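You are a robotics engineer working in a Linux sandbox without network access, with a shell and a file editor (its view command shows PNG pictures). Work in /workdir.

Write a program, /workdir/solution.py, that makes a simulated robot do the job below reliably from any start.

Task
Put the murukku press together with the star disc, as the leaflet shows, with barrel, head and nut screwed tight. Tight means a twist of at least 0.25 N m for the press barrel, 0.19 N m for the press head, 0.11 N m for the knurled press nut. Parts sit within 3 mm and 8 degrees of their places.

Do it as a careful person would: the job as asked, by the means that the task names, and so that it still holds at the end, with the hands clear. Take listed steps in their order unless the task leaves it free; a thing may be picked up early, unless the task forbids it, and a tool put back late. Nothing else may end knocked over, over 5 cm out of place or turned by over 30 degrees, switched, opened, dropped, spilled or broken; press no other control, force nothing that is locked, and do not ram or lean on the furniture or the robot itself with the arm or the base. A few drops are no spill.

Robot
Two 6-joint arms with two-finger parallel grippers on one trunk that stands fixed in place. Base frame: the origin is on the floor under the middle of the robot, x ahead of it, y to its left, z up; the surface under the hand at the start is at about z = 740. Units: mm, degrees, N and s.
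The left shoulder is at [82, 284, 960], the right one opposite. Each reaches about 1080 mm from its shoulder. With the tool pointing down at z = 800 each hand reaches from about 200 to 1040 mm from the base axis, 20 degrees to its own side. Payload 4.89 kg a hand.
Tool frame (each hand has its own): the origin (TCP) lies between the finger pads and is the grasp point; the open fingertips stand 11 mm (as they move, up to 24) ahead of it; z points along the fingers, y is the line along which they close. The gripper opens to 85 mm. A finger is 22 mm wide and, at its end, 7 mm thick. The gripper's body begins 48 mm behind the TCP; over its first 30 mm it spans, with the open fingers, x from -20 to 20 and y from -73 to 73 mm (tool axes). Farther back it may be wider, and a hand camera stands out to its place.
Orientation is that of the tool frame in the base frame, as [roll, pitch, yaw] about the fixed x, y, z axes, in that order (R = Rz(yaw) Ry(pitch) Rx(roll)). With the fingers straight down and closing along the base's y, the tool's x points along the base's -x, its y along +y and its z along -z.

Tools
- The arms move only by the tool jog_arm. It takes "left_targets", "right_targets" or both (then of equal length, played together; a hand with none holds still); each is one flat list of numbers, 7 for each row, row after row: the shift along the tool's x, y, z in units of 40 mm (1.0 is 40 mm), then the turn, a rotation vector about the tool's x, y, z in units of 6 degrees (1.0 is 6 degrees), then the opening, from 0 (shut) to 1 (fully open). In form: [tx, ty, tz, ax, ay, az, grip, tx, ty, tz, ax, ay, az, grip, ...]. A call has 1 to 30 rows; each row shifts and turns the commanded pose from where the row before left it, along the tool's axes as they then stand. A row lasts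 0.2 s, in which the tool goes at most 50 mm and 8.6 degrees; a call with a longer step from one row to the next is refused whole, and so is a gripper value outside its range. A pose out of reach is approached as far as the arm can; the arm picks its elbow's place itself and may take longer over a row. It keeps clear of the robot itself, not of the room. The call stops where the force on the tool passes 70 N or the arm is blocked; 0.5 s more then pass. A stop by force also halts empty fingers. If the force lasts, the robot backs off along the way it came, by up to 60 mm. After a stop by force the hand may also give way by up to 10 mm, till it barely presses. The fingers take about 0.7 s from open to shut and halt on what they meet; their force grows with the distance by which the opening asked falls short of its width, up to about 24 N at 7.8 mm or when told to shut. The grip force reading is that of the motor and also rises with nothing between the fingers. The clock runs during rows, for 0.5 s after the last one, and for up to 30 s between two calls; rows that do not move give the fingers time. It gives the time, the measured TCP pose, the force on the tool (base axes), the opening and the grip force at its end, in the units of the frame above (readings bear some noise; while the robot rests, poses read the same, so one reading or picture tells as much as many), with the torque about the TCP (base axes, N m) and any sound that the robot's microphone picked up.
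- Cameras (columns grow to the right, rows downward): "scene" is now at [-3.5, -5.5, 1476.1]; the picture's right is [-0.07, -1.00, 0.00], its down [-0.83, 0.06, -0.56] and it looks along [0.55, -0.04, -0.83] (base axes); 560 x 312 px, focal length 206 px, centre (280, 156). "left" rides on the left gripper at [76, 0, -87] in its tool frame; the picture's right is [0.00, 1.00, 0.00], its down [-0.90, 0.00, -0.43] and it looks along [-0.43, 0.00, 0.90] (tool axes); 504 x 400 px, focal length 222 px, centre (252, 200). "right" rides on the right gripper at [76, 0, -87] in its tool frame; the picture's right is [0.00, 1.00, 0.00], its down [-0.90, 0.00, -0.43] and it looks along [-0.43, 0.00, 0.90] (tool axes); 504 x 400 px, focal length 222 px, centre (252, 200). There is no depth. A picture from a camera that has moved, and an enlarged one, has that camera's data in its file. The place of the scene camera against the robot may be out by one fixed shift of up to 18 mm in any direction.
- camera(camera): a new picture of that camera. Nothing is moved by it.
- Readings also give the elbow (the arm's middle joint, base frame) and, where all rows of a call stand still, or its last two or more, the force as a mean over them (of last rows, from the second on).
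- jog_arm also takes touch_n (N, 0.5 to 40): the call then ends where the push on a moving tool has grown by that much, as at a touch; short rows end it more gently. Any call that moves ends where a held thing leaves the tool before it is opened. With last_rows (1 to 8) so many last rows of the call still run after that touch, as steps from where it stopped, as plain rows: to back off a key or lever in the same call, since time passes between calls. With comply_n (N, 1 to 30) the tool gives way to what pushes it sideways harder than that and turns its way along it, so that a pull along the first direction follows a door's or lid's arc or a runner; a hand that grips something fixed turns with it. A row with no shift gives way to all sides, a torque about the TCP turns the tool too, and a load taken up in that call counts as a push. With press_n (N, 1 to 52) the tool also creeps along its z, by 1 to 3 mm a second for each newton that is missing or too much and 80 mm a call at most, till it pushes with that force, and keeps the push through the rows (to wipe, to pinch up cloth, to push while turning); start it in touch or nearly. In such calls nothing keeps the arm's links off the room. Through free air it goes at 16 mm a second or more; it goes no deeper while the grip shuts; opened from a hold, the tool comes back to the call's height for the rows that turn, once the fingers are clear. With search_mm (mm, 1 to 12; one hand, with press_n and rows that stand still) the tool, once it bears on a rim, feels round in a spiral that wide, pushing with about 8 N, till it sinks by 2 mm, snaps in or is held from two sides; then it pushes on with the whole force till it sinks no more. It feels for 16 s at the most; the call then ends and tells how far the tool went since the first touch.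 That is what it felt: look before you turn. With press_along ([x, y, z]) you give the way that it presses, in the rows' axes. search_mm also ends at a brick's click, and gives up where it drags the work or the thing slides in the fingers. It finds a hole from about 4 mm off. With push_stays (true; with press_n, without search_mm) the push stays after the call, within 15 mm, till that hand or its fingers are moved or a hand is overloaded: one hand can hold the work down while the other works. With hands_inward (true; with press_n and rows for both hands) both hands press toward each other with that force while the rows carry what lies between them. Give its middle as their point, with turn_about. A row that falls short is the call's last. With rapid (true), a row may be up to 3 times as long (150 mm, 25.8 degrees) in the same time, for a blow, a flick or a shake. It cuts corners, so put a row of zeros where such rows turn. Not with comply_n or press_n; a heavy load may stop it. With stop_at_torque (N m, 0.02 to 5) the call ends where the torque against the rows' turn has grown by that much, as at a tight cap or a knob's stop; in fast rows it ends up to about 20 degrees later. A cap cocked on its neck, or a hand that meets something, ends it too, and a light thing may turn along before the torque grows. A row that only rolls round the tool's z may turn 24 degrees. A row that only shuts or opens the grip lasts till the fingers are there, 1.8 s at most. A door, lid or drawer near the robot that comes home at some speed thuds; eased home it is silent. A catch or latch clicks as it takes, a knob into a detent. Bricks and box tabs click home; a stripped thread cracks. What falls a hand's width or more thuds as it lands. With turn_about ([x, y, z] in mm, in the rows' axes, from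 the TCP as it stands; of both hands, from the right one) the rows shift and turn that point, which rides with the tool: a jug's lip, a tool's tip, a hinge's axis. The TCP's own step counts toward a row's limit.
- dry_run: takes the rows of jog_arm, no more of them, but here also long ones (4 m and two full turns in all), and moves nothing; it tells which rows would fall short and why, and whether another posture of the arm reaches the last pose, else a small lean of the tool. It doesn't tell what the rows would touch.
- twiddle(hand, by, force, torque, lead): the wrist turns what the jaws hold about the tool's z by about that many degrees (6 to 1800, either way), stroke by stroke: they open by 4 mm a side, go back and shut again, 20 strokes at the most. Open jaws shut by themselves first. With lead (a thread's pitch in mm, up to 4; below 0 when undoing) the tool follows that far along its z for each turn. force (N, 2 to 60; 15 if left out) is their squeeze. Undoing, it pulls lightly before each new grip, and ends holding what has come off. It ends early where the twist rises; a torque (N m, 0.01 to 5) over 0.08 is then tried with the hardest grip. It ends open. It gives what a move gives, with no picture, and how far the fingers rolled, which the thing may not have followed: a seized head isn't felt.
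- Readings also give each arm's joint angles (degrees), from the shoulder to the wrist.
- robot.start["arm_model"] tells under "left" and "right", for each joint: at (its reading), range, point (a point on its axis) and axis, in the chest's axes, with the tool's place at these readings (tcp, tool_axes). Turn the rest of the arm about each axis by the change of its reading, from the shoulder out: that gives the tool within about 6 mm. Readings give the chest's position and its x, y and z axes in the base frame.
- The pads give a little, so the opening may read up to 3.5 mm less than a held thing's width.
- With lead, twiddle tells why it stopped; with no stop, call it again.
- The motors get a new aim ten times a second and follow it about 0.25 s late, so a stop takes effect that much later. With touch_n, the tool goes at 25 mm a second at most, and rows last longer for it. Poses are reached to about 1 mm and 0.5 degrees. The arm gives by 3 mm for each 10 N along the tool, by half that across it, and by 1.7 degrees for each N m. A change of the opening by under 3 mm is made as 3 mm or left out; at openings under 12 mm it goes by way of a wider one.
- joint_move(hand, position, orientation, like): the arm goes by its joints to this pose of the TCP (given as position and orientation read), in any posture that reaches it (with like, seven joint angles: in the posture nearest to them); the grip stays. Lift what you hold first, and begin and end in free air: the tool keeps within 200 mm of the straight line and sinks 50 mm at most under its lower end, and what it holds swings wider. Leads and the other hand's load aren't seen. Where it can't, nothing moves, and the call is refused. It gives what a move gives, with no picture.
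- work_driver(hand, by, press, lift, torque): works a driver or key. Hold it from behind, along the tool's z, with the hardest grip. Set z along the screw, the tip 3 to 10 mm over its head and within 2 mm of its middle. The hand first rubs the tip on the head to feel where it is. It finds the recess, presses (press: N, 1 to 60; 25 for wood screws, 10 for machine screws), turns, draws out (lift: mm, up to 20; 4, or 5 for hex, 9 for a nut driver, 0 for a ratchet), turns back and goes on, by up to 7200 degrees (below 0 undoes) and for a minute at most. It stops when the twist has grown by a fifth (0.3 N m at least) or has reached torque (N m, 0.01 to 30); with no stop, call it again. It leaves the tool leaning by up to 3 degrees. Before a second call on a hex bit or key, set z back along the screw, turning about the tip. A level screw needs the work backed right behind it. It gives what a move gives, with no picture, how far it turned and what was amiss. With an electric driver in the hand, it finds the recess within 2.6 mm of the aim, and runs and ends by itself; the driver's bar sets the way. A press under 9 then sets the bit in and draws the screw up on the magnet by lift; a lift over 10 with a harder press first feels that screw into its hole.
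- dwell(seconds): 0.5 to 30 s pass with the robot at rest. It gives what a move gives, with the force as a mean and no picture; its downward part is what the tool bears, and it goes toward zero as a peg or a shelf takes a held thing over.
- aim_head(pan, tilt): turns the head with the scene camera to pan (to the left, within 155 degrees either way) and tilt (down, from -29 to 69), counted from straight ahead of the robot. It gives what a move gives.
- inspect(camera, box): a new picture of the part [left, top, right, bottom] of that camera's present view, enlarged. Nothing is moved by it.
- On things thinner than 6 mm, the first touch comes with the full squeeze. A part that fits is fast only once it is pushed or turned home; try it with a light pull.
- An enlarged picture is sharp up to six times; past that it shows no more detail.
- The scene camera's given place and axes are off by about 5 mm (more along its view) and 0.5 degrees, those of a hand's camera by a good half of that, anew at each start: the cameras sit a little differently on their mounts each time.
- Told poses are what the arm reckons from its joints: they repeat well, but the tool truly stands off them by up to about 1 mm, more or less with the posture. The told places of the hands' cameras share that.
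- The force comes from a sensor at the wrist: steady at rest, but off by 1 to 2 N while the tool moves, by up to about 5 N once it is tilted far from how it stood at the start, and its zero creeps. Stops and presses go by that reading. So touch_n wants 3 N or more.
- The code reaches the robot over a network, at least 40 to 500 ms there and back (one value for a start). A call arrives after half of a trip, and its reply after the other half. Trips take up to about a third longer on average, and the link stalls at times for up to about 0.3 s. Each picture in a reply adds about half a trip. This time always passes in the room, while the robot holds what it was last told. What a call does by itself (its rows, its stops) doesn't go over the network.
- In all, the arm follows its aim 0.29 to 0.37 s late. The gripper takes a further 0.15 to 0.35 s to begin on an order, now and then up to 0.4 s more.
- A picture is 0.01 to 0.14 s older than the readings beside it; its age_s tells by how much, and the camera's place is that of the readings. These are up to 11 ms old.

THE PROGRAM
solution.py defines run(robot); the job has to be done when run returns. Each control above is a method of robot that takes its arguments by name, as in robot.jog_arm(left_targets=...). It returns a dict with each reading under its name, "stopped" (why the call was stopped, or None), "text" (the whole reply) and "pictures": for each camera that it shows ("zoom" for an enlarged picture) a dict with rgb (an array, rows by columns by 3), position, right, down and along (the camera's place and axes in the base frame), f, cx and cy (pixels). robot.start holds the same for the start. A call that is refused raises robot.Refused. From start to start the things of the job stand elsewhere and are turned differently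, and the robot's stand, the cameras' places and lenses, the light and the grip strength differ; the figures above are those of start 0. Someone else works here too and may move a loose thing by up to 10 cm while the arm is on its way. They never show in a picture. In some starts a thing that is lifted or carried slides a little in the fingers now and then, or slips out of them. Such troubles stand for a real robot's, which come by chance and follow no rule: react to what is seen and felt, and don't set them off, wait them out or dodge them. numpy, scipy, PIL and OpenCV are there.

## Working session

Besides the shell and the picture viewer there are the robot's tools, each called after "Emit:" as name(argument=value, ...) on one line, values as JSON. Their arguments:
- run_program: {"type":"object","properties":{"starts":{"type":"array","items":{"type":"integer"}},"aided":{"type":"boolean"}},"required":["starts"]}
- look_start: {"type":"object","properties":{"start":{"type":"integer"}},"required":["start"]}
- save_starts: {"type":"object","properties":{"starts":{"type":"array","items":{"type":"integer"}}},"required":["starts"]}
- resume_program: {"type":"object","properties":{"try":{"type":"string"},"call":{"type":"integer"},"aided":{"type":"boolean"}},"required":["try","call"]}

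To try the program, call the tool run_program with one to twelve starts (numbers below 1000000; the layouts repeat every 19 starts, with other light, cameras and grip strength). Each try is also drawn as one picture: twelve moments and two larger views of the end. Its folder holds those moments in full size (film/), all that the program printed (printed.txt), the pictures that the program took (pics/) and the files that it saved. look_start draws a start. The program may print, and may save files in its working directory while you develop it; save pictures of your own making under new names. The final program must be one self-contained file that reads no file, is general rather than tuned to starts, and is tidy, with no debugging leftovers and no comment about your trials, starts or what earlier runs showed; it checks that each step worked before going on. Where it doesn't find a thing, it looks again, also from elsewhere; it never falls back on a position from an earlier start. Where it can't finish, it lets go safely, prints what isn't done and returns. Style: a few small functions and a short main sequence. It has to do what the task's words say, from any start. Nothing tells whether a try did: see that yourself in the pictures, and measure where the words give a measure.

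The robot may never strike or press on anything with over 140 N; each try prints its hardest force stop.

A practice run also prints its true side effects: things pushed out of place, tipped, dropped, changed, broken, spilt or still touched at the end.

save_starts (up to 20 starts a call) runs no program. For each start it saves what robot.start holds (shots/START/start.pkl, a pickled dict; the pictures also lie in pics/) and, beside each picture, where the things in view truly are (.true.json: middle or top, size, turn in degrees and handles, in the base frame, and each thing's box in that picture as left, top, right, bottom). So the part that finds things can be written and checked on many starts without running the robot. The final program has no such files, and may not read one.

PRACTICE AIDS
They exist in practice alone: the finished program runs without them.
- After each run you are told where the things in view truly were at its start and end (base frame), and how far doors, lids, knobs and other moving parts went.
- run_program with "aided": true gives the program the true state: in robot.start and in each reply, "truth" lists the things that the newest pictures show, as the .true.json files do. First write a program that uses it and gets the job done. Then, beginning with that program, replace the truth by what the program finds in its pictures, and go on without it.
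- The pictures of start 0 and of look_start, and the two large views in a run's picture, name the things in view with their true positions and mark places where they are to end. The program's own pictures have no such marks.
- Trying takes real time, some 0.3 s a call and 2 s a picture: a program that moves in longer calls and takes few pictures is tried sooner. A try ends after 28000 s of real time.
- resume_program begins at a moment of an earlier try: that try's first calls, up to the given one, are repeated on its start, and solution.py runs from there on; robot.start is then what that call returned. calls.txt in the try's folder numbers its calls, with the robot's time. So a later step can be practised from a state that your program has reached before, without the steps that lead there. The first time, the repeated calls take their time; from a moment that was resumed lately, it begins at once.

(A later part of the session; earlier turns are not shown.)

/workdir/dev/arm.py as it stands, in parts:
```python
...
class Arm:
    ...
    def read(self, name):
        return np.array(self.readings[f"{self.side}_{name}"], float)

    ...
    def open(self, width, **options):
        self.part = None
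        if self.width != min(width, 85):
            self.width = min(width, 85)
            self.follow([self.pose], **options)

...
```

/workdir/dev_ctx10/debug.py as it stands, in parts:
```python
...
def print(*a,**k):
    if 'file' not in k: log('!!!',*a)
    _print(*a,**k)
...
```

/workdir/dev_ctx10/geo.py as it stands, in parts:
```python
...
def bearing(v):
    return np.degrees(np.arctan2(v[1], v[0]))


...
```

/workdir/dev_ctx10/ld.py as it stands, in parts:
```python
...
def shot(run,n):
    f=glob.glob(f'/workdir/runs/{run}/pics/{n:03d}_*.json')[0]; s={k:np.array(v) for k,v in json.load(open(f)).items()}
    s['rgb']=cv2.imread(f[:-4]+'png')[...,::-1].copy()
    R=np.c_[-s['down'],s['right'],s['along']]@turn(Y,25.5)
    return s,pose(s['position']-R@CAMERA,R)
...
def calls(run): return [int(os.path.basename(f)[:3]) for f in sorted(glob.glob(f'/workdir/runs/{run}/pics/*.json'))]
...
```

Emit:
run_program(starts=[69,70,71,72,73,74,75,76])

```text
start 69: the program ran to its end; ended at 1058 s after 714 calls; force stops 0; side effects: none; picture: runs/060_start69/film.png
truly, at the start (base frame, mm): press ring middle [453.0, -60.0, 749.0], turned 29.0 degrees; star disc middle [386.0, 242.0, 758.0], turned 94.0 degrees; press piston middle [621.0, 124.0, 763.0], turned -18.0 degrees; press crank middle [327.0, -341.0, 767.0], turned 173.0 degrees; press washer middle [479.0, 198.0, 757.0], turned 94.0 degrees; crank grip middle [636.0, -318.0, 754.0], turned -178.0 degrees; press barrel middle [543.0, 253.0, 772.0], turned -70.0 degrees; press head middle [465.0, 333.0, 793.0], turned 94.0 degrees; knurled press nut middle [426.0, -321.0, 757.0], turned 127.0 degrees; murukku press leaflet middle [783.0, 205.0, 873.0], turned -92.0 degrees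; towel middle [748.0, -214.0, 763.0], its own corners [[807.0, -232.0, 741.0], [778.0, -309.0, 741.0], [778.0, -298.0, 750.0], [782.0, -98.0, 741.0]], 23% lying open; press disc board middle [470.0, 248.0, 748.0], turned -86.0 degrees; press crank board middle [468.0, -291.0, 744.0], turned -91.0 degrees; sieve disc middle [392.0, 152.0, 758.0], turned 94.0 degrees; ribbon disc middle [379.0, 332.0, 758.0], turned 94.0 degrees
truly, at the end (base frame, mm): press ring middle [517.0, -5.0, 749.0], turned 175.0 degrees; star disc middle [517.0, -6.0, 745.0], turned -122.0 degrees; press piston middle [516.0, -4.0, 761.0], turned -35.0 degrees; press crank middle [510.0, -27.0, 909.0], turned -107.0 degrees; press washer middle [518.0, -4.0, 903.0], turned 131.0 degrees; crank grip middle [502.0, -54.0, 916.0], turned -179.0 degrees; press barrel middle [517.0, -5.0, 791.0], turned -89.0 degrees; press head middle [517.0, -5.0, 869.0], turned 81.0 degrees; knurled press nut middle [517.0, -5.0, 913.0], turned 13.0 degrees; press crank board middle [468.0, -291.0, 744.0], turned -91.0 degrees; press disc board middle [470.0, 248.0, 748.0], turned -86.0 degrees; ribbon disc middle [379.0, 332.0, 758.0], turned 94.0 degrees; sieve disc middle [392.0, 152.0, 758.0], turned 94.0 degrees; towel middle [748.0, -214.0, 763.0], its own corners [[807.0, -232.0, 741.0], [778.0, -309.0, 741.0], [778.0, -298.0, 750.0], [782.0, -98.0, 741.0]], 23% lying open; murukku press leaflet middle [783.0, 205.0, 873.0], turned -92.0 degrees
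Done.

start 70: the program ran to its end; ended at 866 s after 669 calls; force stops 0; side effects: none; picture: runs/060_start70/film.png
truly, at the start (base frame, mm): press ring middle [604.0, -110.0, 749.0], turned -99.0 degrees; star disc middle [445.0, 185.0, 758.0], turned 90.0 degrees; press piston middle [660.0, 292.0, 763.0], turned -9.0 degrees; press crank middle [533.0, -350.0, 767.0], turned -120.0 degrees; press washer middle [535.0, 135.0, 757.0], turned 90.0 degrees; crank grip middle [649.0, -410.0, 762.0], turned -148.0 degrees; press barrel middle [669.0, 172.0, 772.0], turned 174.0 degrees; press head middle [351.0, 154.0, 761.0], turned -176.0 degrees; knurled press nut middle [432.0, -360.0, 757.0], turned 164.0 degrees; press disc board middle [530.0, 185.0, 748.0], turned -90.0 degrees; ribbon disc middle [445.0, 275.0, 758.0], turned 90.0 degrees; press crank board middle [510.0, -364.0, 744.0], turned -92.0 degrees; murukku press leaflet middle [834.0, 129.0, 873.0], turned -86.0 degrees; sieve disc middle [445.0, 95.0, 758.0], turned 90.0 degrees; towel middle [798.0, -264.0, 763.0], its own corners [[857.0, -282.0, 741.0], [828.0, -359.0, 741.0], [828.0, -348.0, 750.0], [832.0, -148.0, 741.0]], 23% lying open
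truly, at the end (base frame, mm): press ring middle [572.0, -65.0, 749.0], turned 157.0 degrees; star disc middle [571.0, -66.0, 745.0], turned -17.0 degrees; press piston middle [571.0, -65.0, 761.0], turned -9.0 degrees; press crank middle [533.0, -350.0, 767.0], turned -120.0 degrees; press washer middle [535.0, 135.0, 757.0], turned 90.0 degrees; crank grip middle [649.0, -410.0, 762.0], turned -148.0 degrees; press barrel middle [572.0, -65.0, 791.0], turned -84.0 degrees; press head middle [201.0, 88.0, 91.0], turned 103.0 degrees; knurled press nut middle [432.0, -360.0, 757.0], turned 164.0 degrees; ribbon disc middle [445.0, 275.0, 758.0], turned 90.0 degrees; press crank board middle [510.0, -364.0, 744.0], turned -92.0 degrees; press disc board middle [530.0, 185.0, 748.0], turned -90.0 degrees; sieve disc middle [445.0, 95.0, 758.0], turned 90.0 degrees; towel middle [798.0, -264.0, 763.0], its own corners [[857.0, -282.0, 741.0], [828.0, -359.0, 741.0], [828.0, -348.0, 750.0], [832.0, -148.0, 741.0]], 23% lying open; murukku press leaflet middle [834.0, 129.0, 873.0], turned -86.0 degrees
fit_part (head): the head slipped out of the fingers
fit_part (head): the head is not where it was seen
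fit_part (head): the head is nowhere to be seen
fit_part (head): the head is nowhere to be seen
fit_part (head): the head is nowhere to be seen
fit_part (head): the head is nowhere to be seen
fit_part (head): the head is nowhere to be seen
Not done: fit_part (head), screw (head), fit_part (crank), fit_part (washer), fit_part (nut), screw (nut), fit_part (grip)

start 71: the program ran to its end; ended at 1309 s after 894 calls; force stops 0; side effects: none; picture: runs/060_start71/film.png
truly, at the start (base frame, mm): press ring middle [628.0, -51.0, 749.0], turned 51.0 degrees; star disc middle [595.0, 285.0, 758.0], turned 90.0 degrees; press piston middle [731.0, 159.0, 763.0], turned 123.0 degrees; press crank middle [661.0, -266.0, 767.0], turned 116.0 degrees; press washer middle [685.0, 235.0, 757.0], turned 90.0 degrees; crank grip middle [763.0, -275.0, 762.0], turned 89.0 degrees; press barrel middle [801.0, 329.0, 772.0], turned 151.0 degrees; press head middle [661.0, 339.0, 765.0], turned 104.0 degrees; knurled press nut middle [502.0, -297.0, 749.0], turned -111.0 degrees; ribbon disc middle [595.0, 375.0, 758.0], turned 90.0 degrees; press crank board middle [702.0, -247.0, 744.0], turned -105.0 degrees; sieve disc middle [595.0, 195.0, 758.0], turned 90.0 degrees; press disc board middle [680.0, 285.0, 748.0], turned -90.0 degrees; towel middle [948.0, -164.0, 763.0], its own corners [[1007.0, -181.0, 741.0], [978.0, -258.0, 741.0], [978.0, -247.0, 750.0], [982.0, -47.0, 741.0]], 23% lying open
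truly, at the end (base frame, mm): press ring middle [724.0, 33.0, 749.0], turned 167.0 degrees; star disc middle [724.0, 34.0, 745.0], turned -155.0 degrees; press piston middle [725.0, 33.0, 761.0], turned 66.0 degrees; press crank middle [711.0, 14.0, 909.0], turned -126.0 degrees; press washer middle [725.0, 33.0, 903.0], turned 152.0 degrees; crank grip middle [694.0, -9.0, 916.0], turned 89.0 degrees; press barrel middle [724.0, 33.0, 791.0], turned 176.0 degrees; press head middle [724.0, 33.0, 869.0], turned 103.0 degrees; knurled press nut middle [724.0, 33.0, 914.0], turned 149.0 degrees; ribbon disc middle [595.0, 375.0, 758.0], turned 90.0 degrees; sieve disc middle [595.0, 195.0, 758.0], turned 90.0 degrees; press disc board middle [680.0, 285.0, 748.0], turned -90.0 degrees; press crank board middle [702.0, -247.0, 744.0], turned -105.0 degrees
fit_part (barrel): the barrel slipped out of the fingers
Done.

start 72: the program ran to its end; ended at 1464 s after 865 calls; force stops 0; side effects: none; picture: runs/060_start72/film.png
truly, at the start (base frame, mm): press ring middle [658.0, -21.0, 749.0], turned 148.0 degrees; star disc middle [538.0, 237.0, 758.0], turned 91.0 degrees; press piston middle [682.0, 131.0, 763.0], turned 161.0 degrees; press crank middle [594.0, -311.0, 767.0], turned -23.0 degrees; press washer middle [629.0, 189.0, 757.0], turned 91.0 degrees; crank grip middle [487.0, -322.0, 762.0], turned 148.0 degrees; press barrel middle [702.0, 235.0, 772.0], turned -87.0 degrees; press head middle [683.0, 318.0, 765.0], turned -54.0 degrees; knurled press nut middle [688.0, -282.0, 757.0], turned 51.0 degrees; press crank board middle [597.0, -323.0, 744.0], turned -101.0 degrees; sieve disc middle [540.0, 147.0, 758.0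], turned 91.0 degrees; press disc board middle [623.0, 239.0, 748.0], turned -89.0 degrees; ribbon disc middle [536.0, 327.0, 758.0], turned 91.0 degrees; towel middle [898.0, -214.0, 763.0], its own corners [[957.0, -232.0, 741.0], [928.0, -309.0, 741.0], [928.0, -298.0, 750.0], [932.0, -98.0, 741.0]], 23% lying open; murukku press leaflet middle [934.0, 204.0, 873.0], turned -78.0 degrees
truly, at the end (base frame, mm): press ring middle [663.0, -8.0, 749.0], turned -145.0 degrees; star disc middle [663.0, -8.0, 745.0], turned 158.0 degrees; press piston middle [664.0, -8.0, 761.0], turned 54.0 degrees; press crank middle [656.0, -31.0, 909.0], turned -108.0 degrees; press washer middle [664.0, -8.0, 903.0], turned -74.0 degrees; crank grip middle [648.0, -58.0, 916.0], turned 135.0 degrees; press barrel middle [663.0, -8.0, 791.0], turned -151.0 degrees; press head middle [663.0, -8.0, 869.0], turned 50.0 degrees; knurled press nut middle [663.0, -8.0, 914.0], turned -60.0 degrees; ribbon disc middle [536.0, 327.0, 758.0], turned 91.0 degrees; press crank board middle [597.0, -323.0, 744.0], turned -101.0 degrees; press disc board middle [623.0, 239.0, 748.0], turned -89.0 degrees; sieve disc middle [540.0, 147.0, 758.0], turned 91.0 degrees; towel middle [898.0, -214.0, 763.0], its own corners [[957.0, -232.0, 741.0], [928.0, -309.0, 741.0], [928.0, -298.0, 750.0], [932.0, -98.0, 741.0]], 23% lying open
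fit_part (crank): the crank slipped out of the fingers
fit_part (crank): the crank slipped out of the fingers
Done.

start 73: the program ran to its end; ended at 1248 s after 889 calls; force stops 0; side effects: none; picture: runs/060_start73/film.png
truly, at the start (base frame, mm): press ring middle [418.0, 50.0, 749.0], turned -80.0 degrees; star disc middle [345.0, 285.0, 758.0], turned 90.0 degrees; press piston middle [457.0, 139.0, 762.0], turned 167.0 degrees; press crank middle [492.0, -379.0, 764.0], turned 69.0 degrees; press washer middle [435.0, 235.0, 757.0], turned 90.0 degrees; crank grip middle [326.0, -315.0, 762.0], turned 149.0 degrees; press barrel middle [574.0, 282.0, 772.0], turned 84.0 degrees; press head middle [516.0, 361.0, 765.0], turned 24.0 degrees; knurled press nut middle [553.0, -252.0, 757.0], turned -3.0 degrees; towel middle [698.0, -164.0, 763.0], its own corners [[757.0, -182.0, 741.0], [728.0, -259.0, 741.0], [728.0, -248.0, 750.0], [732.0, -48.0, 741.0]], 23% lying open; press crank board middle [430.0, -289.0, 744.0], turned -98.0 degrees; murukku press leaflet middle [747.0, 214.0, 873.0], turned -90.0 degrees; press disc board middle [430.0, 285.0, 748.0], turned -90.0 degrees; ribbon disc middle [345.0, 375.0, 758.0], turned 90.0 degrees
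truly, at the end (base frame, mm): press ring middle [480.0, 33.0, 749.0], turned -122.0 degrees; press piston middle [480.0, 33.0, 761.0], turned 60.0 degrees; press crank middle [475.0, 11.0, 909.0], turned -103.0 degrees; press washer middle [481.0, 34.0, 903.0], turned -114.0 degrees; crank grip middle [468.0, -17.0, 916.0], turned 143.0 degrees; press barrel middle [480.0, 33.0, 791.0], turned 131.0 degrees; press head middle [480.0, 33.0, 869.0], turned -35.0 degrees; knurled press nut middle [480.0, 33.0, 913.0], turned -127.0 degrees; press crank board middle [430.0, -289.0, 744.0], turned -98.0 degrees; press disc board middle [430.0, 285.0, 748.0], turned -90.0 degrees; ribbon disc middle [345.0, 375.0, 758.0], turned 90.0 degrees; sieve disc middle [345.0, 195.0, 758.0], turned 90.0 degrees; towel middle [698.0, -164.0, 763.0], its own corners [[757.0, -182.0, 741.0], [728.0, -259.0, 741.0], [728.0, -248.0, 750.0], [732.0, -48.0, 741.0]], 23% lying open; murukku press leaflet middle [747.0, 214.0, 873.0], turned -90.0 degrees
fit_part (nut): the nut slipped out of the fingers
Done.

start 74: the program ran to its end; ended at 1108 s after 752 calls; force stops 0; side effects: none; picture: runs/060_start74/film.png
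truly, at the start (base frame, mm): press ring middle [580.0, -106.0, 749.0], turned 43.0 degrees; star disc middle [445.0, 235.0, 758.0], turned 90.0 degrees; press piston middle [678.0, 166.0, 763.0], turned 142.0 degrees; press crank middle [366.0, -432.0, 759.0], turned 5.0 degrees; press washer middle [535.0, 185.0, 757.0], turned 90.0 degrees; crank grip middle [454.0, -427.0, 754.0], turned 2.0 degrees; press barrel middle [601.0, 250.0, 772.0], turned 40.0 degrees; press head middle [588.0, 349.0, 765.0], turned 24.0 degrees; knurled press nut middle [567.0, -297.0, 757.0], turned 142.0 degrees; ribbon disc middle [445.0, 325.0, 758.0], turned 90.0 degrees; press disc board middle [530.0, 235.0, 748.0], turned -90.0 degrees; press crank board middle [519.0, -282.0, 744.0], turned -94.0 degrees; murukku press leaflet middle [841.0, 197.0, 873.0], turned -89.0 degrees; sieve disc middle [445.0, 145.0, 758.0], turned 90.0 degrees; towel middle [798.0, -214.0, 763.0], its own corners [[857.0, -232.0, 741.0], [828.0, -309.0, 741.0], [828.0, -298.0, 750.0], [832.0, -98.0, 741.0]], 23% lying open
truly, at the end (base frame, mm): press ring middle [574.0, -16.0, 749.0], turned -140.0 degrees; star disc middle [573.0, -16.0, 745.0], turned -94.0 degrees; press piston middle [573.0, -16.0, 761.0], turned 160.0 degrees; press crank middle [578.0, -39.0, 909.0], turned -80.0 degrees; press washer middle [574.0, -15.0, 903.0], turned -154.0 degrees; crank grip middle [583.0, -68.0, 916.0], turned 0.0 degrees; press barrel middle [574.0, -16.0, 791.0], turned -137.0 degrees; press head middle [574.0, -16.0, 869.0], turned 174.0 degrees; knurled press nut middle [574.0, -16.0, 914.0], turned 32.0 degrees; ribbon disc middle [445.0, 325.0, 758.0], turned 90.0 degrees; press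 crank board middle [519.0, -282.0, 744.0], turned -94.0 degrees; press disc board middle [530.0, 235.0, 748.0], turned -90.0 degrees; sieve disc middle [445.0, 145.0, 758.0], turned 90.0 degrees; towel middle [798.0, -214.0, 763.0], its own corners [[857.0, -232.0, 741.0], [828.0, -309.0, 741.0], [828.0, -298.0, 750.0], [832.0, -98.0, 741.0]], 23% lying open; murukku press leaflet middle [841.0, 197.0, 873.0], turned -89.0 degrees
Done.

start 75: the program ran to its end; ended at 1067 s after 752 calls; force stops 0; side effects: none; picture: runs/060_start75/film.png
truly, at the start (base frame, mm): press ring middle [418.0, -41.0, 749.0], turned 106.0 degrees; star disc middle [345.0, 285.0, 758.0], turned 90.0 degrees; press piston middle [459.0, 135.0, 760.0], turned 74.0 degrees; press crank middle [433.0, -314.0, 767.0], turned -39.0 degrees; press washer middle [435.0, 235.0, 757.0], turned 90.0 degrees; crank grip middle [565.0, -281.0, 762.0], turned -127.0 degrees; press barrel middle [452.0, 293.0, 772.0], turned -24.0 degrees; press head middle [496.0, 371.0, 765.0], turned -71.0 degrees; knurled press nut middle [524.0, -273.0, 757.0], turned 141.0 degrees; murukku press leaflet middle [756.0, 207.0, 873.0], turned -91.0 degrees; press disc board middle [430.0, 285.0, 748.0], turned -90.0 degrees; towel middle [698.0, -164.0, 763.0], its own corners [[757.0, -182.0, 741.0], [728.0, -259.0, 741.0], [728.0, -248.0, 750.0], [732.0, -48.0, 741.0]], 23% lying open; ribbon disc middle [345.0, 375.0, 758.0], turned 90.0 degrees; press crank board middle [454.0, -329.0, 744.0], turned -93.0 degrees; sieve disc middle [345.0, 195.0, 758.0], turned 90.0 degrees
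truly, at the end (base frame, mm): press ring middle [482.0, 38.0, 749.0], turned 7.0 degrees; press piston middle [483.0, 37.0, 761.0], turned -87.0 degrees; press crank middle [487.0, 15.0, 909.0], turned -78.0 degrees; press washer middle [482.0, 39.0, 903.0], turned -100.0 degrees; crank grip middle [493.0, -13.0, 916.0], turned -127.0 degrees; press barrel middle [482.0, 38.0, 791.0], turned -103.0 degrees; press head middle [482.0, 38.0, 869.0], turned -98.0 degrees; knurled press nut middle [482.0, 38.0, 913.0], turned 24.0 degrees; press crank board middle [454.0, -329.0, 744.0], turned -93.0 degrees; press disc board middle [430.0, 285.0, 748.0], turned -90.0 degrees; ribbon disc middle [345.0, 375.0, 758.0], turned 90.0 degrees; sieve disc middle [345.0, 195.0, 758.0], turned 90.0 degrees; towel middle [698.0, -164.0, 763.0], its own corners [[757.0, -182.0, 741.0], [728.0, -259.0, 741.0], [728.0, -248.0, 750.0], [732.0, -48.0, 741.0]], 23% lying open; murukku press leaflet middle [756.0, 207.0, 873.0], turned -91.0 degrees
Done.

start 76: the program ran to its end; ended at 1024 s after 771 calls; force stops 0; side effects: none; picture: runs/060_start76/film.png
truly, at the start (base frame, mm): press ring middle [532.0, -63.0, 749.0], turned -107.0 degrees; star disc middle [395.0, 285.0, 758.0], turned 90.0 degrees; press piston middle [522.0, 185.0, 763.0], turned -77.0 degrees; press crank middle [353.0, -382.0, 759.0], turned 23.0 degrees; press washer middle [485.0, 235.0, 757.0], turned 90.0 degrees; crank grip middle [309.0, -326.0, 754.0], turned -150.0 degrees; press barrel middle [604.0, 335.0, 772.0], turned -165.0 degrees; press head middle [485.0, 361.0, 765.0], turned -136.0 degrees; knurled press nut middle [595.0, -342.0, 757.0], turned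 47.0 degrees; murukku press leaflet middle [789.0, 207.0, 873.0], turned -95.0 degrees; press disc board middle [480.0, 285.0, 748.0], turned -90.0 degrees; towel middle [748.0, -164.0, 763.0], its own corners [[807.0, -182.0, 741.0], [778.0, -259.0, 741.0], [778.0, -248.0, 750.0], [782.0, -48.0, 741.0]], 23% lying open; press crank board middle [484.0, -299.0, 744.0], turned -93.0 degrees; ribbon disc middle [395.0, 375.0, 758.0], turned 90.0 degrees; sieve disc middle [395.0, 195.0, 758.0], turned 90.0 degrees
truly, at the end (base frame, mm): press ring middle [532.0, 28.0, 749.0], turned 177.0 degrees; press piston middle [533.0, 28.0, 761.0], turned 34.0 degrees; press crank middle [537.0, 5.0, 909.0], turned -79.0 degrees; press washer middle [533.0, 29.0, 903.0], turned 47.0 degrees; crank grip middle [542.0, -22.0, 916.0], turned -150.0 degrees; press barrel middle [532.0, 28.0, 791.0], turned -34.0 degrees; press head middle [532.0, 28.0, 869.0], turned -89.0 degrees; knurled press nut middle [532.0, 28.0, 913.0], turned -72.0 degrees; press crank board middle [484.0, -299.0, 744.0], turned -93.0 degrees; press disc board middle [480.0, 285.0, 748.0], turned -90.0 degrees; ribbon disc middle [395.0, 375.0, 758.0], turned 90.0 degrees; sieve disc middle [395.0, 195.0, 758.0], turned 90.0 degrees; towel middle [748.0, -164.0, 763.0], its own corners [[807.0, -182.0, 741.0], [778.0, -259.0, 741.0], [778.0, -248.0, 750.0], [782.0, -48.0, 741.0]], 23% lying open; murukku press leaflet middle [789.0, 207.0, 873.0], turned -95.0 degrees
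set_ring (ring): the ring has been moved
Done.
```

```bash
cd /workdir; cp solution.py solution_060.py; ls runs/060_start70; grep -n -i "left the\|slip" runs/060_start70/calls.txt | cut -c1-250; sed -n 1,3p runs/060_start70/calls.txt | cut -c1-250; ls runs/060_start70/pics | wc -l
```

```text
calls.txt
film
film.png
pics
printed.txt
solution.py
1 1.6 s jog_arm
2 1.8 s inspect
3 2.0 s inspect
472
```

View /workdir/runs/060_start70/film.png

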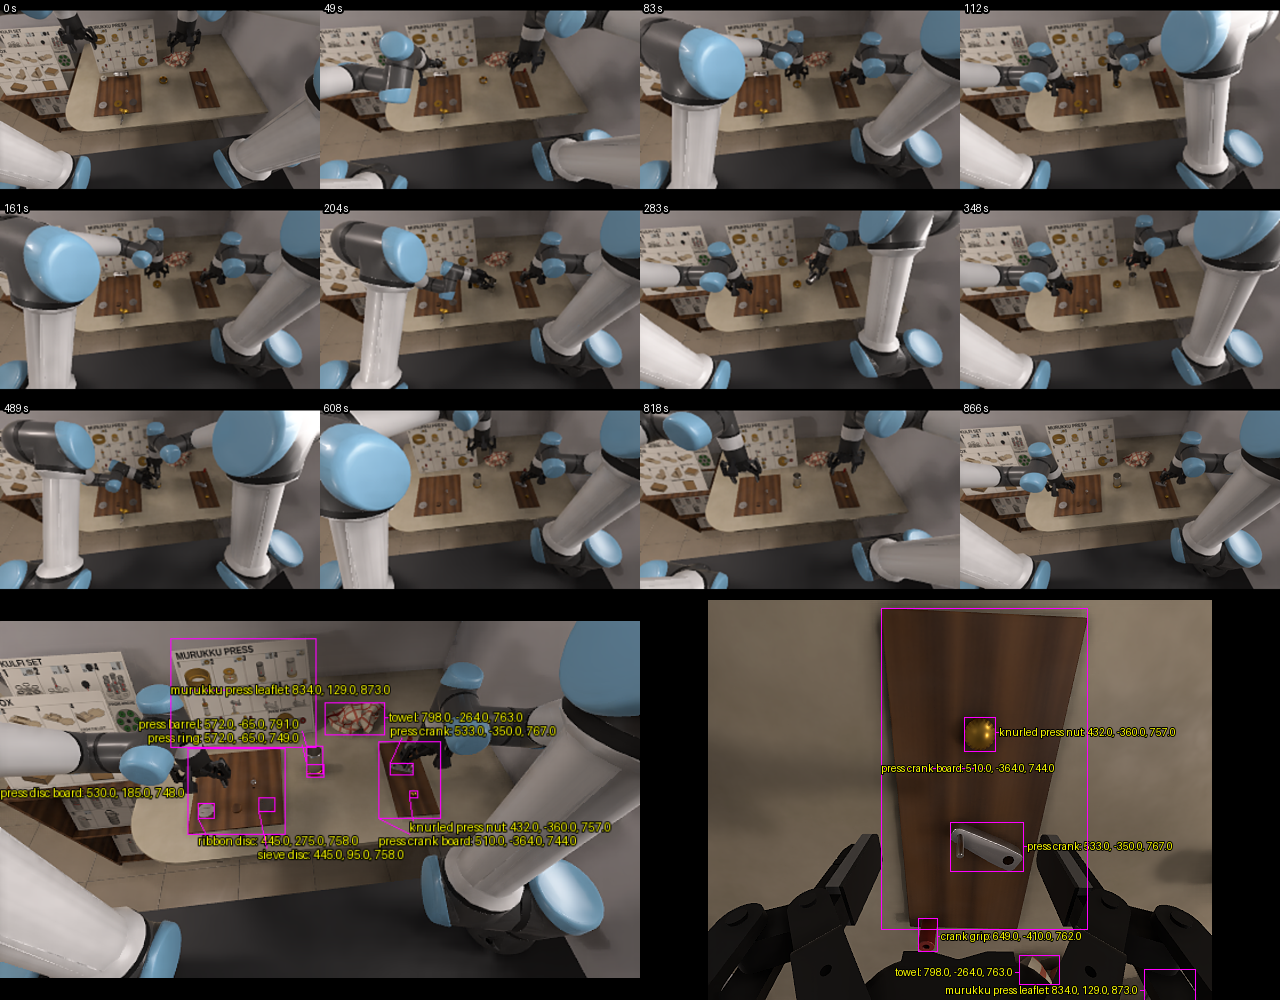

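```bash
cd /workdir && cat > /tmp/b.py <<'E'
exec(open('/workdir/dev/ld.py').read())
run='060_start70'
C={int(l.split()[0]):l.strip() for l in open(f'runs/{run}/calls.txt')}
ns=calls(run)
for n,l in C.items():
    t=float(l.split()[1])
    if 535<t<612:
        if n in ns:
            s,h=shot(run,n); print(l,h[:3,3],'z',h[:3,2],'az %.0f'%bearing(h[:3,0]),'f %.0f'%s['f'])
        else: print(l)
E
python /tmp/b.py
```

```text
397 537.2 s jog_arm
398 537.4 s inspect
399 537.8 s inspect
400 539.3 s jog_arm
401 539.5 s inspect
402 539.8 s inspect
403 541.0 s jog_arm
404 541.9 s jog_arm
405 548.1 s jog_arm
406 549.4 s jog_arm
407 551.1 s jog_arm
408 552.9 s jog_arm
409 553.1 s dry_run [596.5 -92.4 862.1] z [ 0.  0. -1.] az 180 f 648
410 553.3 s dry_run [596.6 -92.4 862. ] z [ 0.  0. -1.] az 180 f 516
411 554.6 s jog_arm
412 554.8 s inspect [596.9 -32.1 861.3] z [-0.  0. -1.] az 180 f 644
413 555.1 s inspect [596.9 -32.2 861.4] z [-0.  0. -1.] az 180 f 514
414 556.6 s jog_arm
415 556.7 s inspect
416 557.1 s inspect
417 557.6 s dry_run
418 557.8 s dry_run
419 560.6 s jog_arm
420 560.7 s inspect [684.7 263.2 829.4] z [ 0. -0. -1.] az 180 f 222
421 560.9 s inspect [684.6 263.2 829.6] z [ 0. -0. -1.] az 180 f 711
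422 562.6 s jog_arm
423 562.7 s inspect [684.7 323.7 831. ] z [ 0. -0. -1.] az 180 f 222
424 563.0 s inspect [684.7 323.3 831. ] z [ 0. -0. -1.] az 180 f 718
425 564.8 s dry_run
426 565.0 s dry_run
427 565.1 s dry_run
428 565.3 s dry_run
429 565.5 s dry_run
430 565.6 s dry_run
431 567.0 s jog_arm [659.1 292.8 829. ] z [ 0. -0. -1.] az -180 f 965
432 569.1 s jog_arm
433 569.3 s inspect
434 572.1 s jog_arm
435 574.0 s jog_arm
436 576.0 s jog_arm
437 577.4 s jog_arm
438 578.8 s dwell
439 580.5 s jog_arm [570.4 -64.  911.7] z [ 0. -0. -1.] az -180 f 788
440 580.8 s dry_run [570.4 -63.9 911.7] z [ 0. -0. -1.] az -180 f 800
441 580.9 s dry_run
442 583.7 s jog_arm [571.8 -64.2 891.2] z [ 0. -0. -1.] az -180 f 788
443 583.9 s inspect [571.8 -64.3 891.3] z [ 0. -0. -1.] az -180 f 722
444 585.3 s jog_arm
445 585.5 s inspect
446 586.1 s dry_run
447 586.2 s dry_run
448 588.6 s jog_arm
449 588.8 s inspect
450 589.0 s inspect
451 590.5 s jog_arm
452 590.6 s inspect
453 590.8 s inspect
454 592.5 s dry_run [648.2 -94.3 861.6] z [ 0. -0. -1.] az 180 f 704
455 592.6 s dry_run [647.5 -93.9 861.7] z [ 0. -0. -1.] az 180 f 945
456 593.8 s jog_arm
457 593.9 s inspect [647.3 -34.2 861.1] z [ 0. -0. -1.] az 180 f 700
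458 594.2 s inspect [647.2 -34.3 861.1] z [ 0. -0. -1.] az 180 f 945
459 595.6 s jog_arm
460 595.8 s inspect
461 596.0 s inspect
462 597.5 s dry_run [375.4 123.3 830.6] z [ 0.  0. -1.] az -180 f 222
463 597.6 s dry_run [375.5 123.3 830.5] z [-0.  0. -1.] az -180 f 459
464 598.8 s jog_arm
465 598.9 s inspect [375.8 185.  830.4] z [ 0.  0. -1.] az 180 f 222
466 599.2 s inspect [375.8 184.9 830.4] z [ 0.  0. -1.] az 180 f 458
467 600.6 s jog_arm
468 600.8 s inspect
469 601.0 s inspect
470 602.5 s dry_run
471 602.7 s dry_run
472 605.9 s jog_arm
473 606.0 s inspect
474 608.3 s jog_arm
475 608.5 s inspect [362.  151.3 817.2] z [ 0.5 -0.2 -0.9] az 161 f 437
476 609.0 s dry_run
```

```bash
cd /workdir && cat > /tmp/b.py <<'E'
exec(open('/workdir/dev/ld.py').read())
run='060_start70'
C=[l.split() for l in open(f'runs/{run}/calls.txt')]
ins=[c for c in C if c[3]=='inspect']
ns=[n for n in calls(run) if n]; print(len(ins),len(ns))
ims=[]
for n,c in zip(ns,ins):
    if 460<n<510:
        s,h=shot(run,n); print(n,c[:2],h[:3,3],'z',h[:3,2],'az %.0f'%bearing(h[:3,0]),'f %.0f'%s['f'])
        im=cv2.resize(s['rgb'][...,::-1],(420,333)); cv2.putText(im,str(n),(5,20),0,.7,(0,255,0),2); ims.append(im)
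ims=(ims+[ims[0]*0]*12)[:12]
cv2.imwrite('/tmp/o.png',np.vstack([np.hstack(ims[i:i+4]) for i in (0,4,8)]))
E
python /tmp/b.py
```

```text
233 233
462 ['420', '560.7'] [375.4 123.3 830.6] z [ 0.  0. -1.] az -180 f 222
463 ['421', '560.9'] [375.5 123.3 830.5] z [-0.  0. -1.] az -180 f 459
465 ['423', '562.7'] [375.8 185.  830.4] z [ 0.  0. -1.] az 180 f 222
466 ['424', '563.0'] [375.8 184.9 830.4] z [ 0.  0. -1.] az 180 f 458
475 ['433', '569.3'] [362.  151.3 817.2] z [ 0.5 -0.2 -0.9] az 161 f 437
486 ['443', '583.9'] [596.4 -34.5 974.7] z [-0.  0. -1.] az 180 f 376
488 ['445', '585.5'] [597.  -94.3 975.9] z [ 0.  0. -1.] az -180 f 376
492 ['449', '588.8'] [402.3 114.9 853.4] z [ 0. -0. -1.] az -180 f 222
493 ['450', '589.0'] [402.3 114.8 853.6] z [ 0. -0. -1.] az -180 f 451
495 ['452', '590.6'] [403.2 175.7 856.2] z [-0.  0. -1.] az -180 f 222
496 ['453', '590.8'] [403.2 175.6 856.2] z [-0.  0. -1.] az -180 f 456
500 ['457', '593.9'] [403.3 176.6 856. ] z [-0.  0. -1.] az -180 f 222
501 ['458', '594.2'] [403.3 176.6 856. ] z [-0.  0. -1.] az -180 f 456
503 ['460', '595.8'] [402.3 117.4 854.6] z [ 0.  0. -1.] az -180 f 222
504 ['461', '596.0'] [402.2 117.3 854.6] z [ 0.  0. -1.] az -180 f 453
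508 ['465', '598.9'] [402.  116.3 855.8] z [ 0. -0. -1.] az 180 f 222
509 ['466', '599.2'] [402.  116.3 855.8] z [ 0. -0. -1.] az 180 f 456
```

View /tmp/o.png

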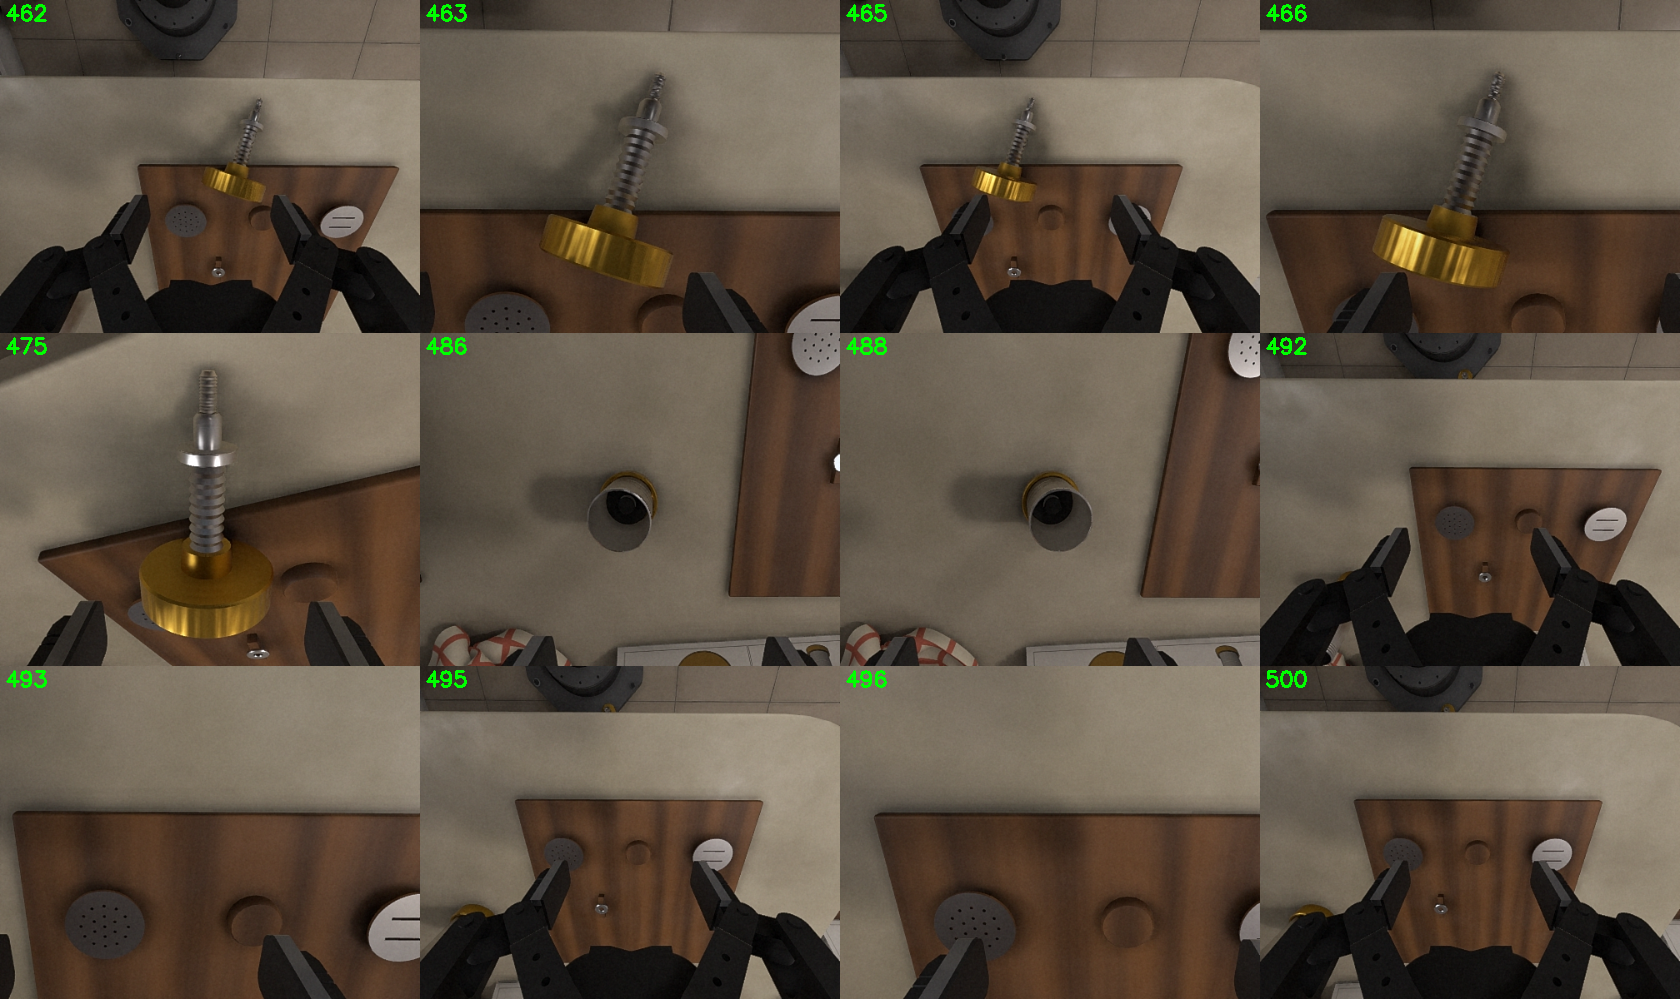

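```bash
cd /workdir && ls -ld --time-style=full-iso runs/060_start69/solution.py runs/060_start69/film.png runs/060_start76/film.png dev_ctx10 | cut -c30-; grep -h -A14 "  pick left head" runs/049_start51/log.txt runs/043_start32/log.txt | grep "grip\|choose\|STOP" | cut -c1-170 | head -12; echo; grep -h -B4 "slipped out" runs/0{43,47,49,53,59}_*/log.txt | grep "grip [lr]\|STOP\|slipped" | cut -c1-150 | tail -50
```

```text
096 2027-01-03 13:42:21.296084069 +0000 dev_ctx10
174 1970-01-01 00:00:00.000000000 +0000 runs/060_start69/film.png
441 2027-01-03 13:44:41.258692953 +0000 runs/060_start69/solution.py
601 1970-01-01 00:00:00.000000000 +0000 runs/060_start76/film.png
[ 560 #433]    choose [378.4 145.5 785.9] az 161 lean -29
[ 573 #439]      grip l [378.  146.1 788.1] op 56.4 f 39.1 F [ 0.1 -0.1  5.3]
[ 574 #444]    choose [677.2 -34.5 765. ] az -90 lean 61
[ 590 #447]      jog l set_down 3 [677.4 -34.7 763.9] F [1.1 0.  0.5] Tz -0.14 op 56.4 q7 109 STOP row 14 (left hand): the force on the tool changed by as muc 
[ 601 #462]    choose [677.2 -36.1 820.1] az 180 lean 0
[ 615 #468]      grip l [677.4 -35.8 820.2] op 21.6 f 39.6 F [-0.2 -0.2  1.1]
[ 616 #471]    choose [577.2 -60.9 910.3] az 180 lean -0
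[ 626 #480]      jog l lower 3 [575.  -60.6 910.5] F [ 1.1 -0.7 -1.9] Tz 0.02 op 21.6 q7 32 STOP row 13 (left hand): the force on the tool changed by as muc 
[ 558 #435]    choose [377.9 144.7 787. ] az 161 lean -30
[ 572 #441]      grip l [377.2 145.1 787.6] op 56.3 f 35.2 F [-1.6  1.4 -0.1]
[ 573 #446]    choose [676.3 -45.8 765.5] az -91 lean 61
[ 589 #449]      jog l set_down 3 [676.2 -45.5 764.5] F [-1.  -3.7  2.4] Tz 0.07 op 56.3 q7 111 STOP row 13 (left hand): the force on the tool changed by as muc 

[1000 #620]      jog r insert [ 411.3 -155.3  970.3] F [-0.8  0.8  0.2] Tz 0.01 op 0.0 q7 114 STOP row 13 (right hand): the held thing left the tool; 
[1000 #620] !!! fit_part (crank): the crank slipped out of the fingers
[1048 #656]      grip l [ 360.1 -162.9  767.8] op 22.0 f 29.1 F [-0.9 -0.1  1.5]
[1050 #657]      jog l pick [ 360.4 -163.3  797.2] F [-0.3 -0.4 -0.2] Tz -0.02 op 0.0 q7 -6 STOP row 3 (left hand): the held thing left the tool; the 
[1050 #657] !!! fit_part (crank): the crank slipped out of the fingers
[ 740 #437]      grip r [ 351.1 -345.1  777. ] op 22.0 f 24.9 F [ 0.1 -1.1 -0.2]
[ 745 #441]      jog r insert [ 463.8 -113.5  971. ] F [-0.2 -1.3 -0.7] Tz -0.02 op 0.0 q7 -28 STOP row 12 (right hand): the held thing left the tool;
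[ 745 #441] !!! fit_part (crank): the crank slipped out of the fingers
[1196 #712]      grip r [ 636.8 -318.1  777.9] op 17.3 f 24.7 F [ 0.1 -0.8 -0.5]
[1202 #716]      jog r insert [519.1 -72.1 994.6] F [ 0.4 -1.1 -0.9] Tz 0.00 op 0.0 q7 24 STOP row 14 (right hand): the held thing left the tool; the 
[1202 #716] !!! fit_part (grip): the grip slipped out of the fingers
[ 262 #215]      grip l [733.7 231.7 780.4] op 48.0 f 40.7 F [ 0.5 -0.8 -0.1]
[ 264 #216]      jog l pick [734.1 231.7 810.8] F [-0.3  0.1  1.1] Tz -0.02 op 38.1 q7 26 STOP row 3 (left hand): the held thing left the tool; the co
[ 264 #216] !!! fit_part (barrel): the barrel slipped out of the fingers
[1088 #808]      grip r [ 487.9 -321.5  787.1] op 17.3 f 40.6 F [0.1 0.4 0.3]
[1092 #812]      jog r insert [ 574.4 -205.9  929. ] F [-0.5 -0.2 -0.3] Tz -0.01 op 0.0 q7 9 STOP row 9 (right hand): the held thing left the tool; th
[1092 #812] !!! fit_part (grip): the grip slipped out of the fingers
[ 757 #576]      grip r [ 486.1 -394.9  769.4] op 22.1 f 25.7 F [1.4 1.6 0.2]
[ 764 #580]      jog r insert [479.9 -57.7 968.8] F [ 0.5  0.5 -0.5] Tz 0.04 op 0.0 q7 78 STOP row 27 (right hand): the held thing left the tool; the 
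[ 764 #580] !!! fit_part (crank): the crank slipped out of the fingers
[ 482 #332]      grip l [664.8 357.9 786.4] op 56.4 f 21.6 F [ 1.   0.8 -0.6]
[ 489 #338]      jog l set_down [660.8 306.2 866.1] F [ 0.3  1.1 -0.3] Tz 0.08 op 32.7 q7 -32 STOP row 5 (left hand): the held thing left the tool; th
[ 489 #338] !!! fit_part (head): the head slipped out of the fingers
[ 346 #244]      grip r [ 452.2 -100.1  771.2] op 47.6 f 28.1 F [1.4 0.2 1.7]
[ 356 #250]      jog r set_down [ 470.8 -119.9  843.1] F [-2.   0.3 -1.9] Tz -0.18 op 0.0 q7 -46 STOP row 20 (right hand): the held thing left the too
[ 356 #250] !!! fit_part (barrel): the barrel slipped out of the fingers
[ 593 #425]      grip r [ 475.6 -113.8  828.8] op 47.3 f 28.8 F [ 0.5 -1.2  0.1]
[ 597 #429]      jog r insert [475.9 -37.1 876.6] F [ 0.6 -0.6  0.6] Tz 0.00 op 0.0 q7 29 STOP row 5 (right hand): the held thing left the tool; the c
[ 597 #429] !!! fit_part (barrel): the barrel slipped out of the fingers
[ 976 #741]      grip r [ 523.4 -273.5  778.9] op 21.6 f 31.4 F [ 0.3 -0.2  0.8]
[ 977 #742]      jog r pick [ 522.4 -273.2  808.5] F [ 0.5  0.  -0.5] Tz 0.01 op 0.0 q7 2 STOP row 3 (right hand): the held thing left the tool; the c
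[ 977 #742] !!! fit_part (nut): the nut slipped out of the fingers
[1058 #807]      grip r [406.4 -83.9 770.8] op 21.2 f 31.1 F [ 0.8 -0.7  0.6]
[1062 #811]      jog r insert [420.  -60.6 973.5] F [ 0.7 -0.5  0.2] Tz -0.01 op 0.0 q7 30 STOP row 7 (right hand): the held thing left the tool; the 
[1062 #811] !!! fit_part (nut): the nut slipped out of the fingers
[ 240 #144]      grip l [540.2 262.2 779. ] op 47.2 f 33.5 F [ 1.2 -0.7 -0.5]
[ 252 #150]      jog l set_down [530.2 227.1 859.7] F [ 1.1 -0.1 -1.1] Tz -0.08 op 0.0 q7 25 STOP row 4 (left hand): the held thing left the tool; the
[ 252 #150] !!! fit_part (barrel): the barrel slipped out of the fingers
[1260 #719]      grip r [ 466.9 -353.1  778.3] op 21.6 f 33.7 F [ 0.1 -0.1  1.2]
[1262 #720]      jog r pick [ 467.  -353.2  807.8] F [ 0.  -0.7  0.5] Tz -0.03 op 0.0 q7 -10 STOP row 3 (right hand): the held thing left the tool; th
[1262 #720] !!! fit_part (nut): the nut slipped out of the fingers
[1606 #894]      grip r [ 435.  -479.4  778. ] op 17.2 f 34.0 F [-0.3 -0.7  1. ]
[1612 #898]      jog r insert [ 477.7 -173.4  996.2] F [ 0.  -0.7  0.9] Tz 0.00 op 0.0 q7 14 STOP row 15 (right hand): the held thing left the tool; t
[1612 #898] !!! fit_part (grip): the grip slipped out of the fingers
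[ 697 #478]      grip r [ 548.5 -261.4  775.2] op 21.8 f 22.9 F [ 1.1 -1.2 -0.4]
[ 702 #482]      jog r insert [592.5 -35.3 970.6] F [ 0.5 -0.2 -1. ] Tz -0.02 op 0.0 q7 90 STOP row 12 (right hand): the held thing left the tool; the
[ 702 #482] !!! fit_part (crank): the crank slipped out of the fingers
[ 227 #180]      grip r [ 508.9 -195.3  827.8] op 48.1 f 25.0 F [ 0.5 -1.2  0.4]
[ 230 #184]      jog r insert [ 461.5 -112.2  875. ] F [ 0.5 -0.4 -0.1] Tz 0.00 op 18.5 q7 22 STOP row 5 (right hand): the held thing left the tool; t
[ 230 #184] !!! fit_part (barrel): the barrel slipped out of the fingers
```

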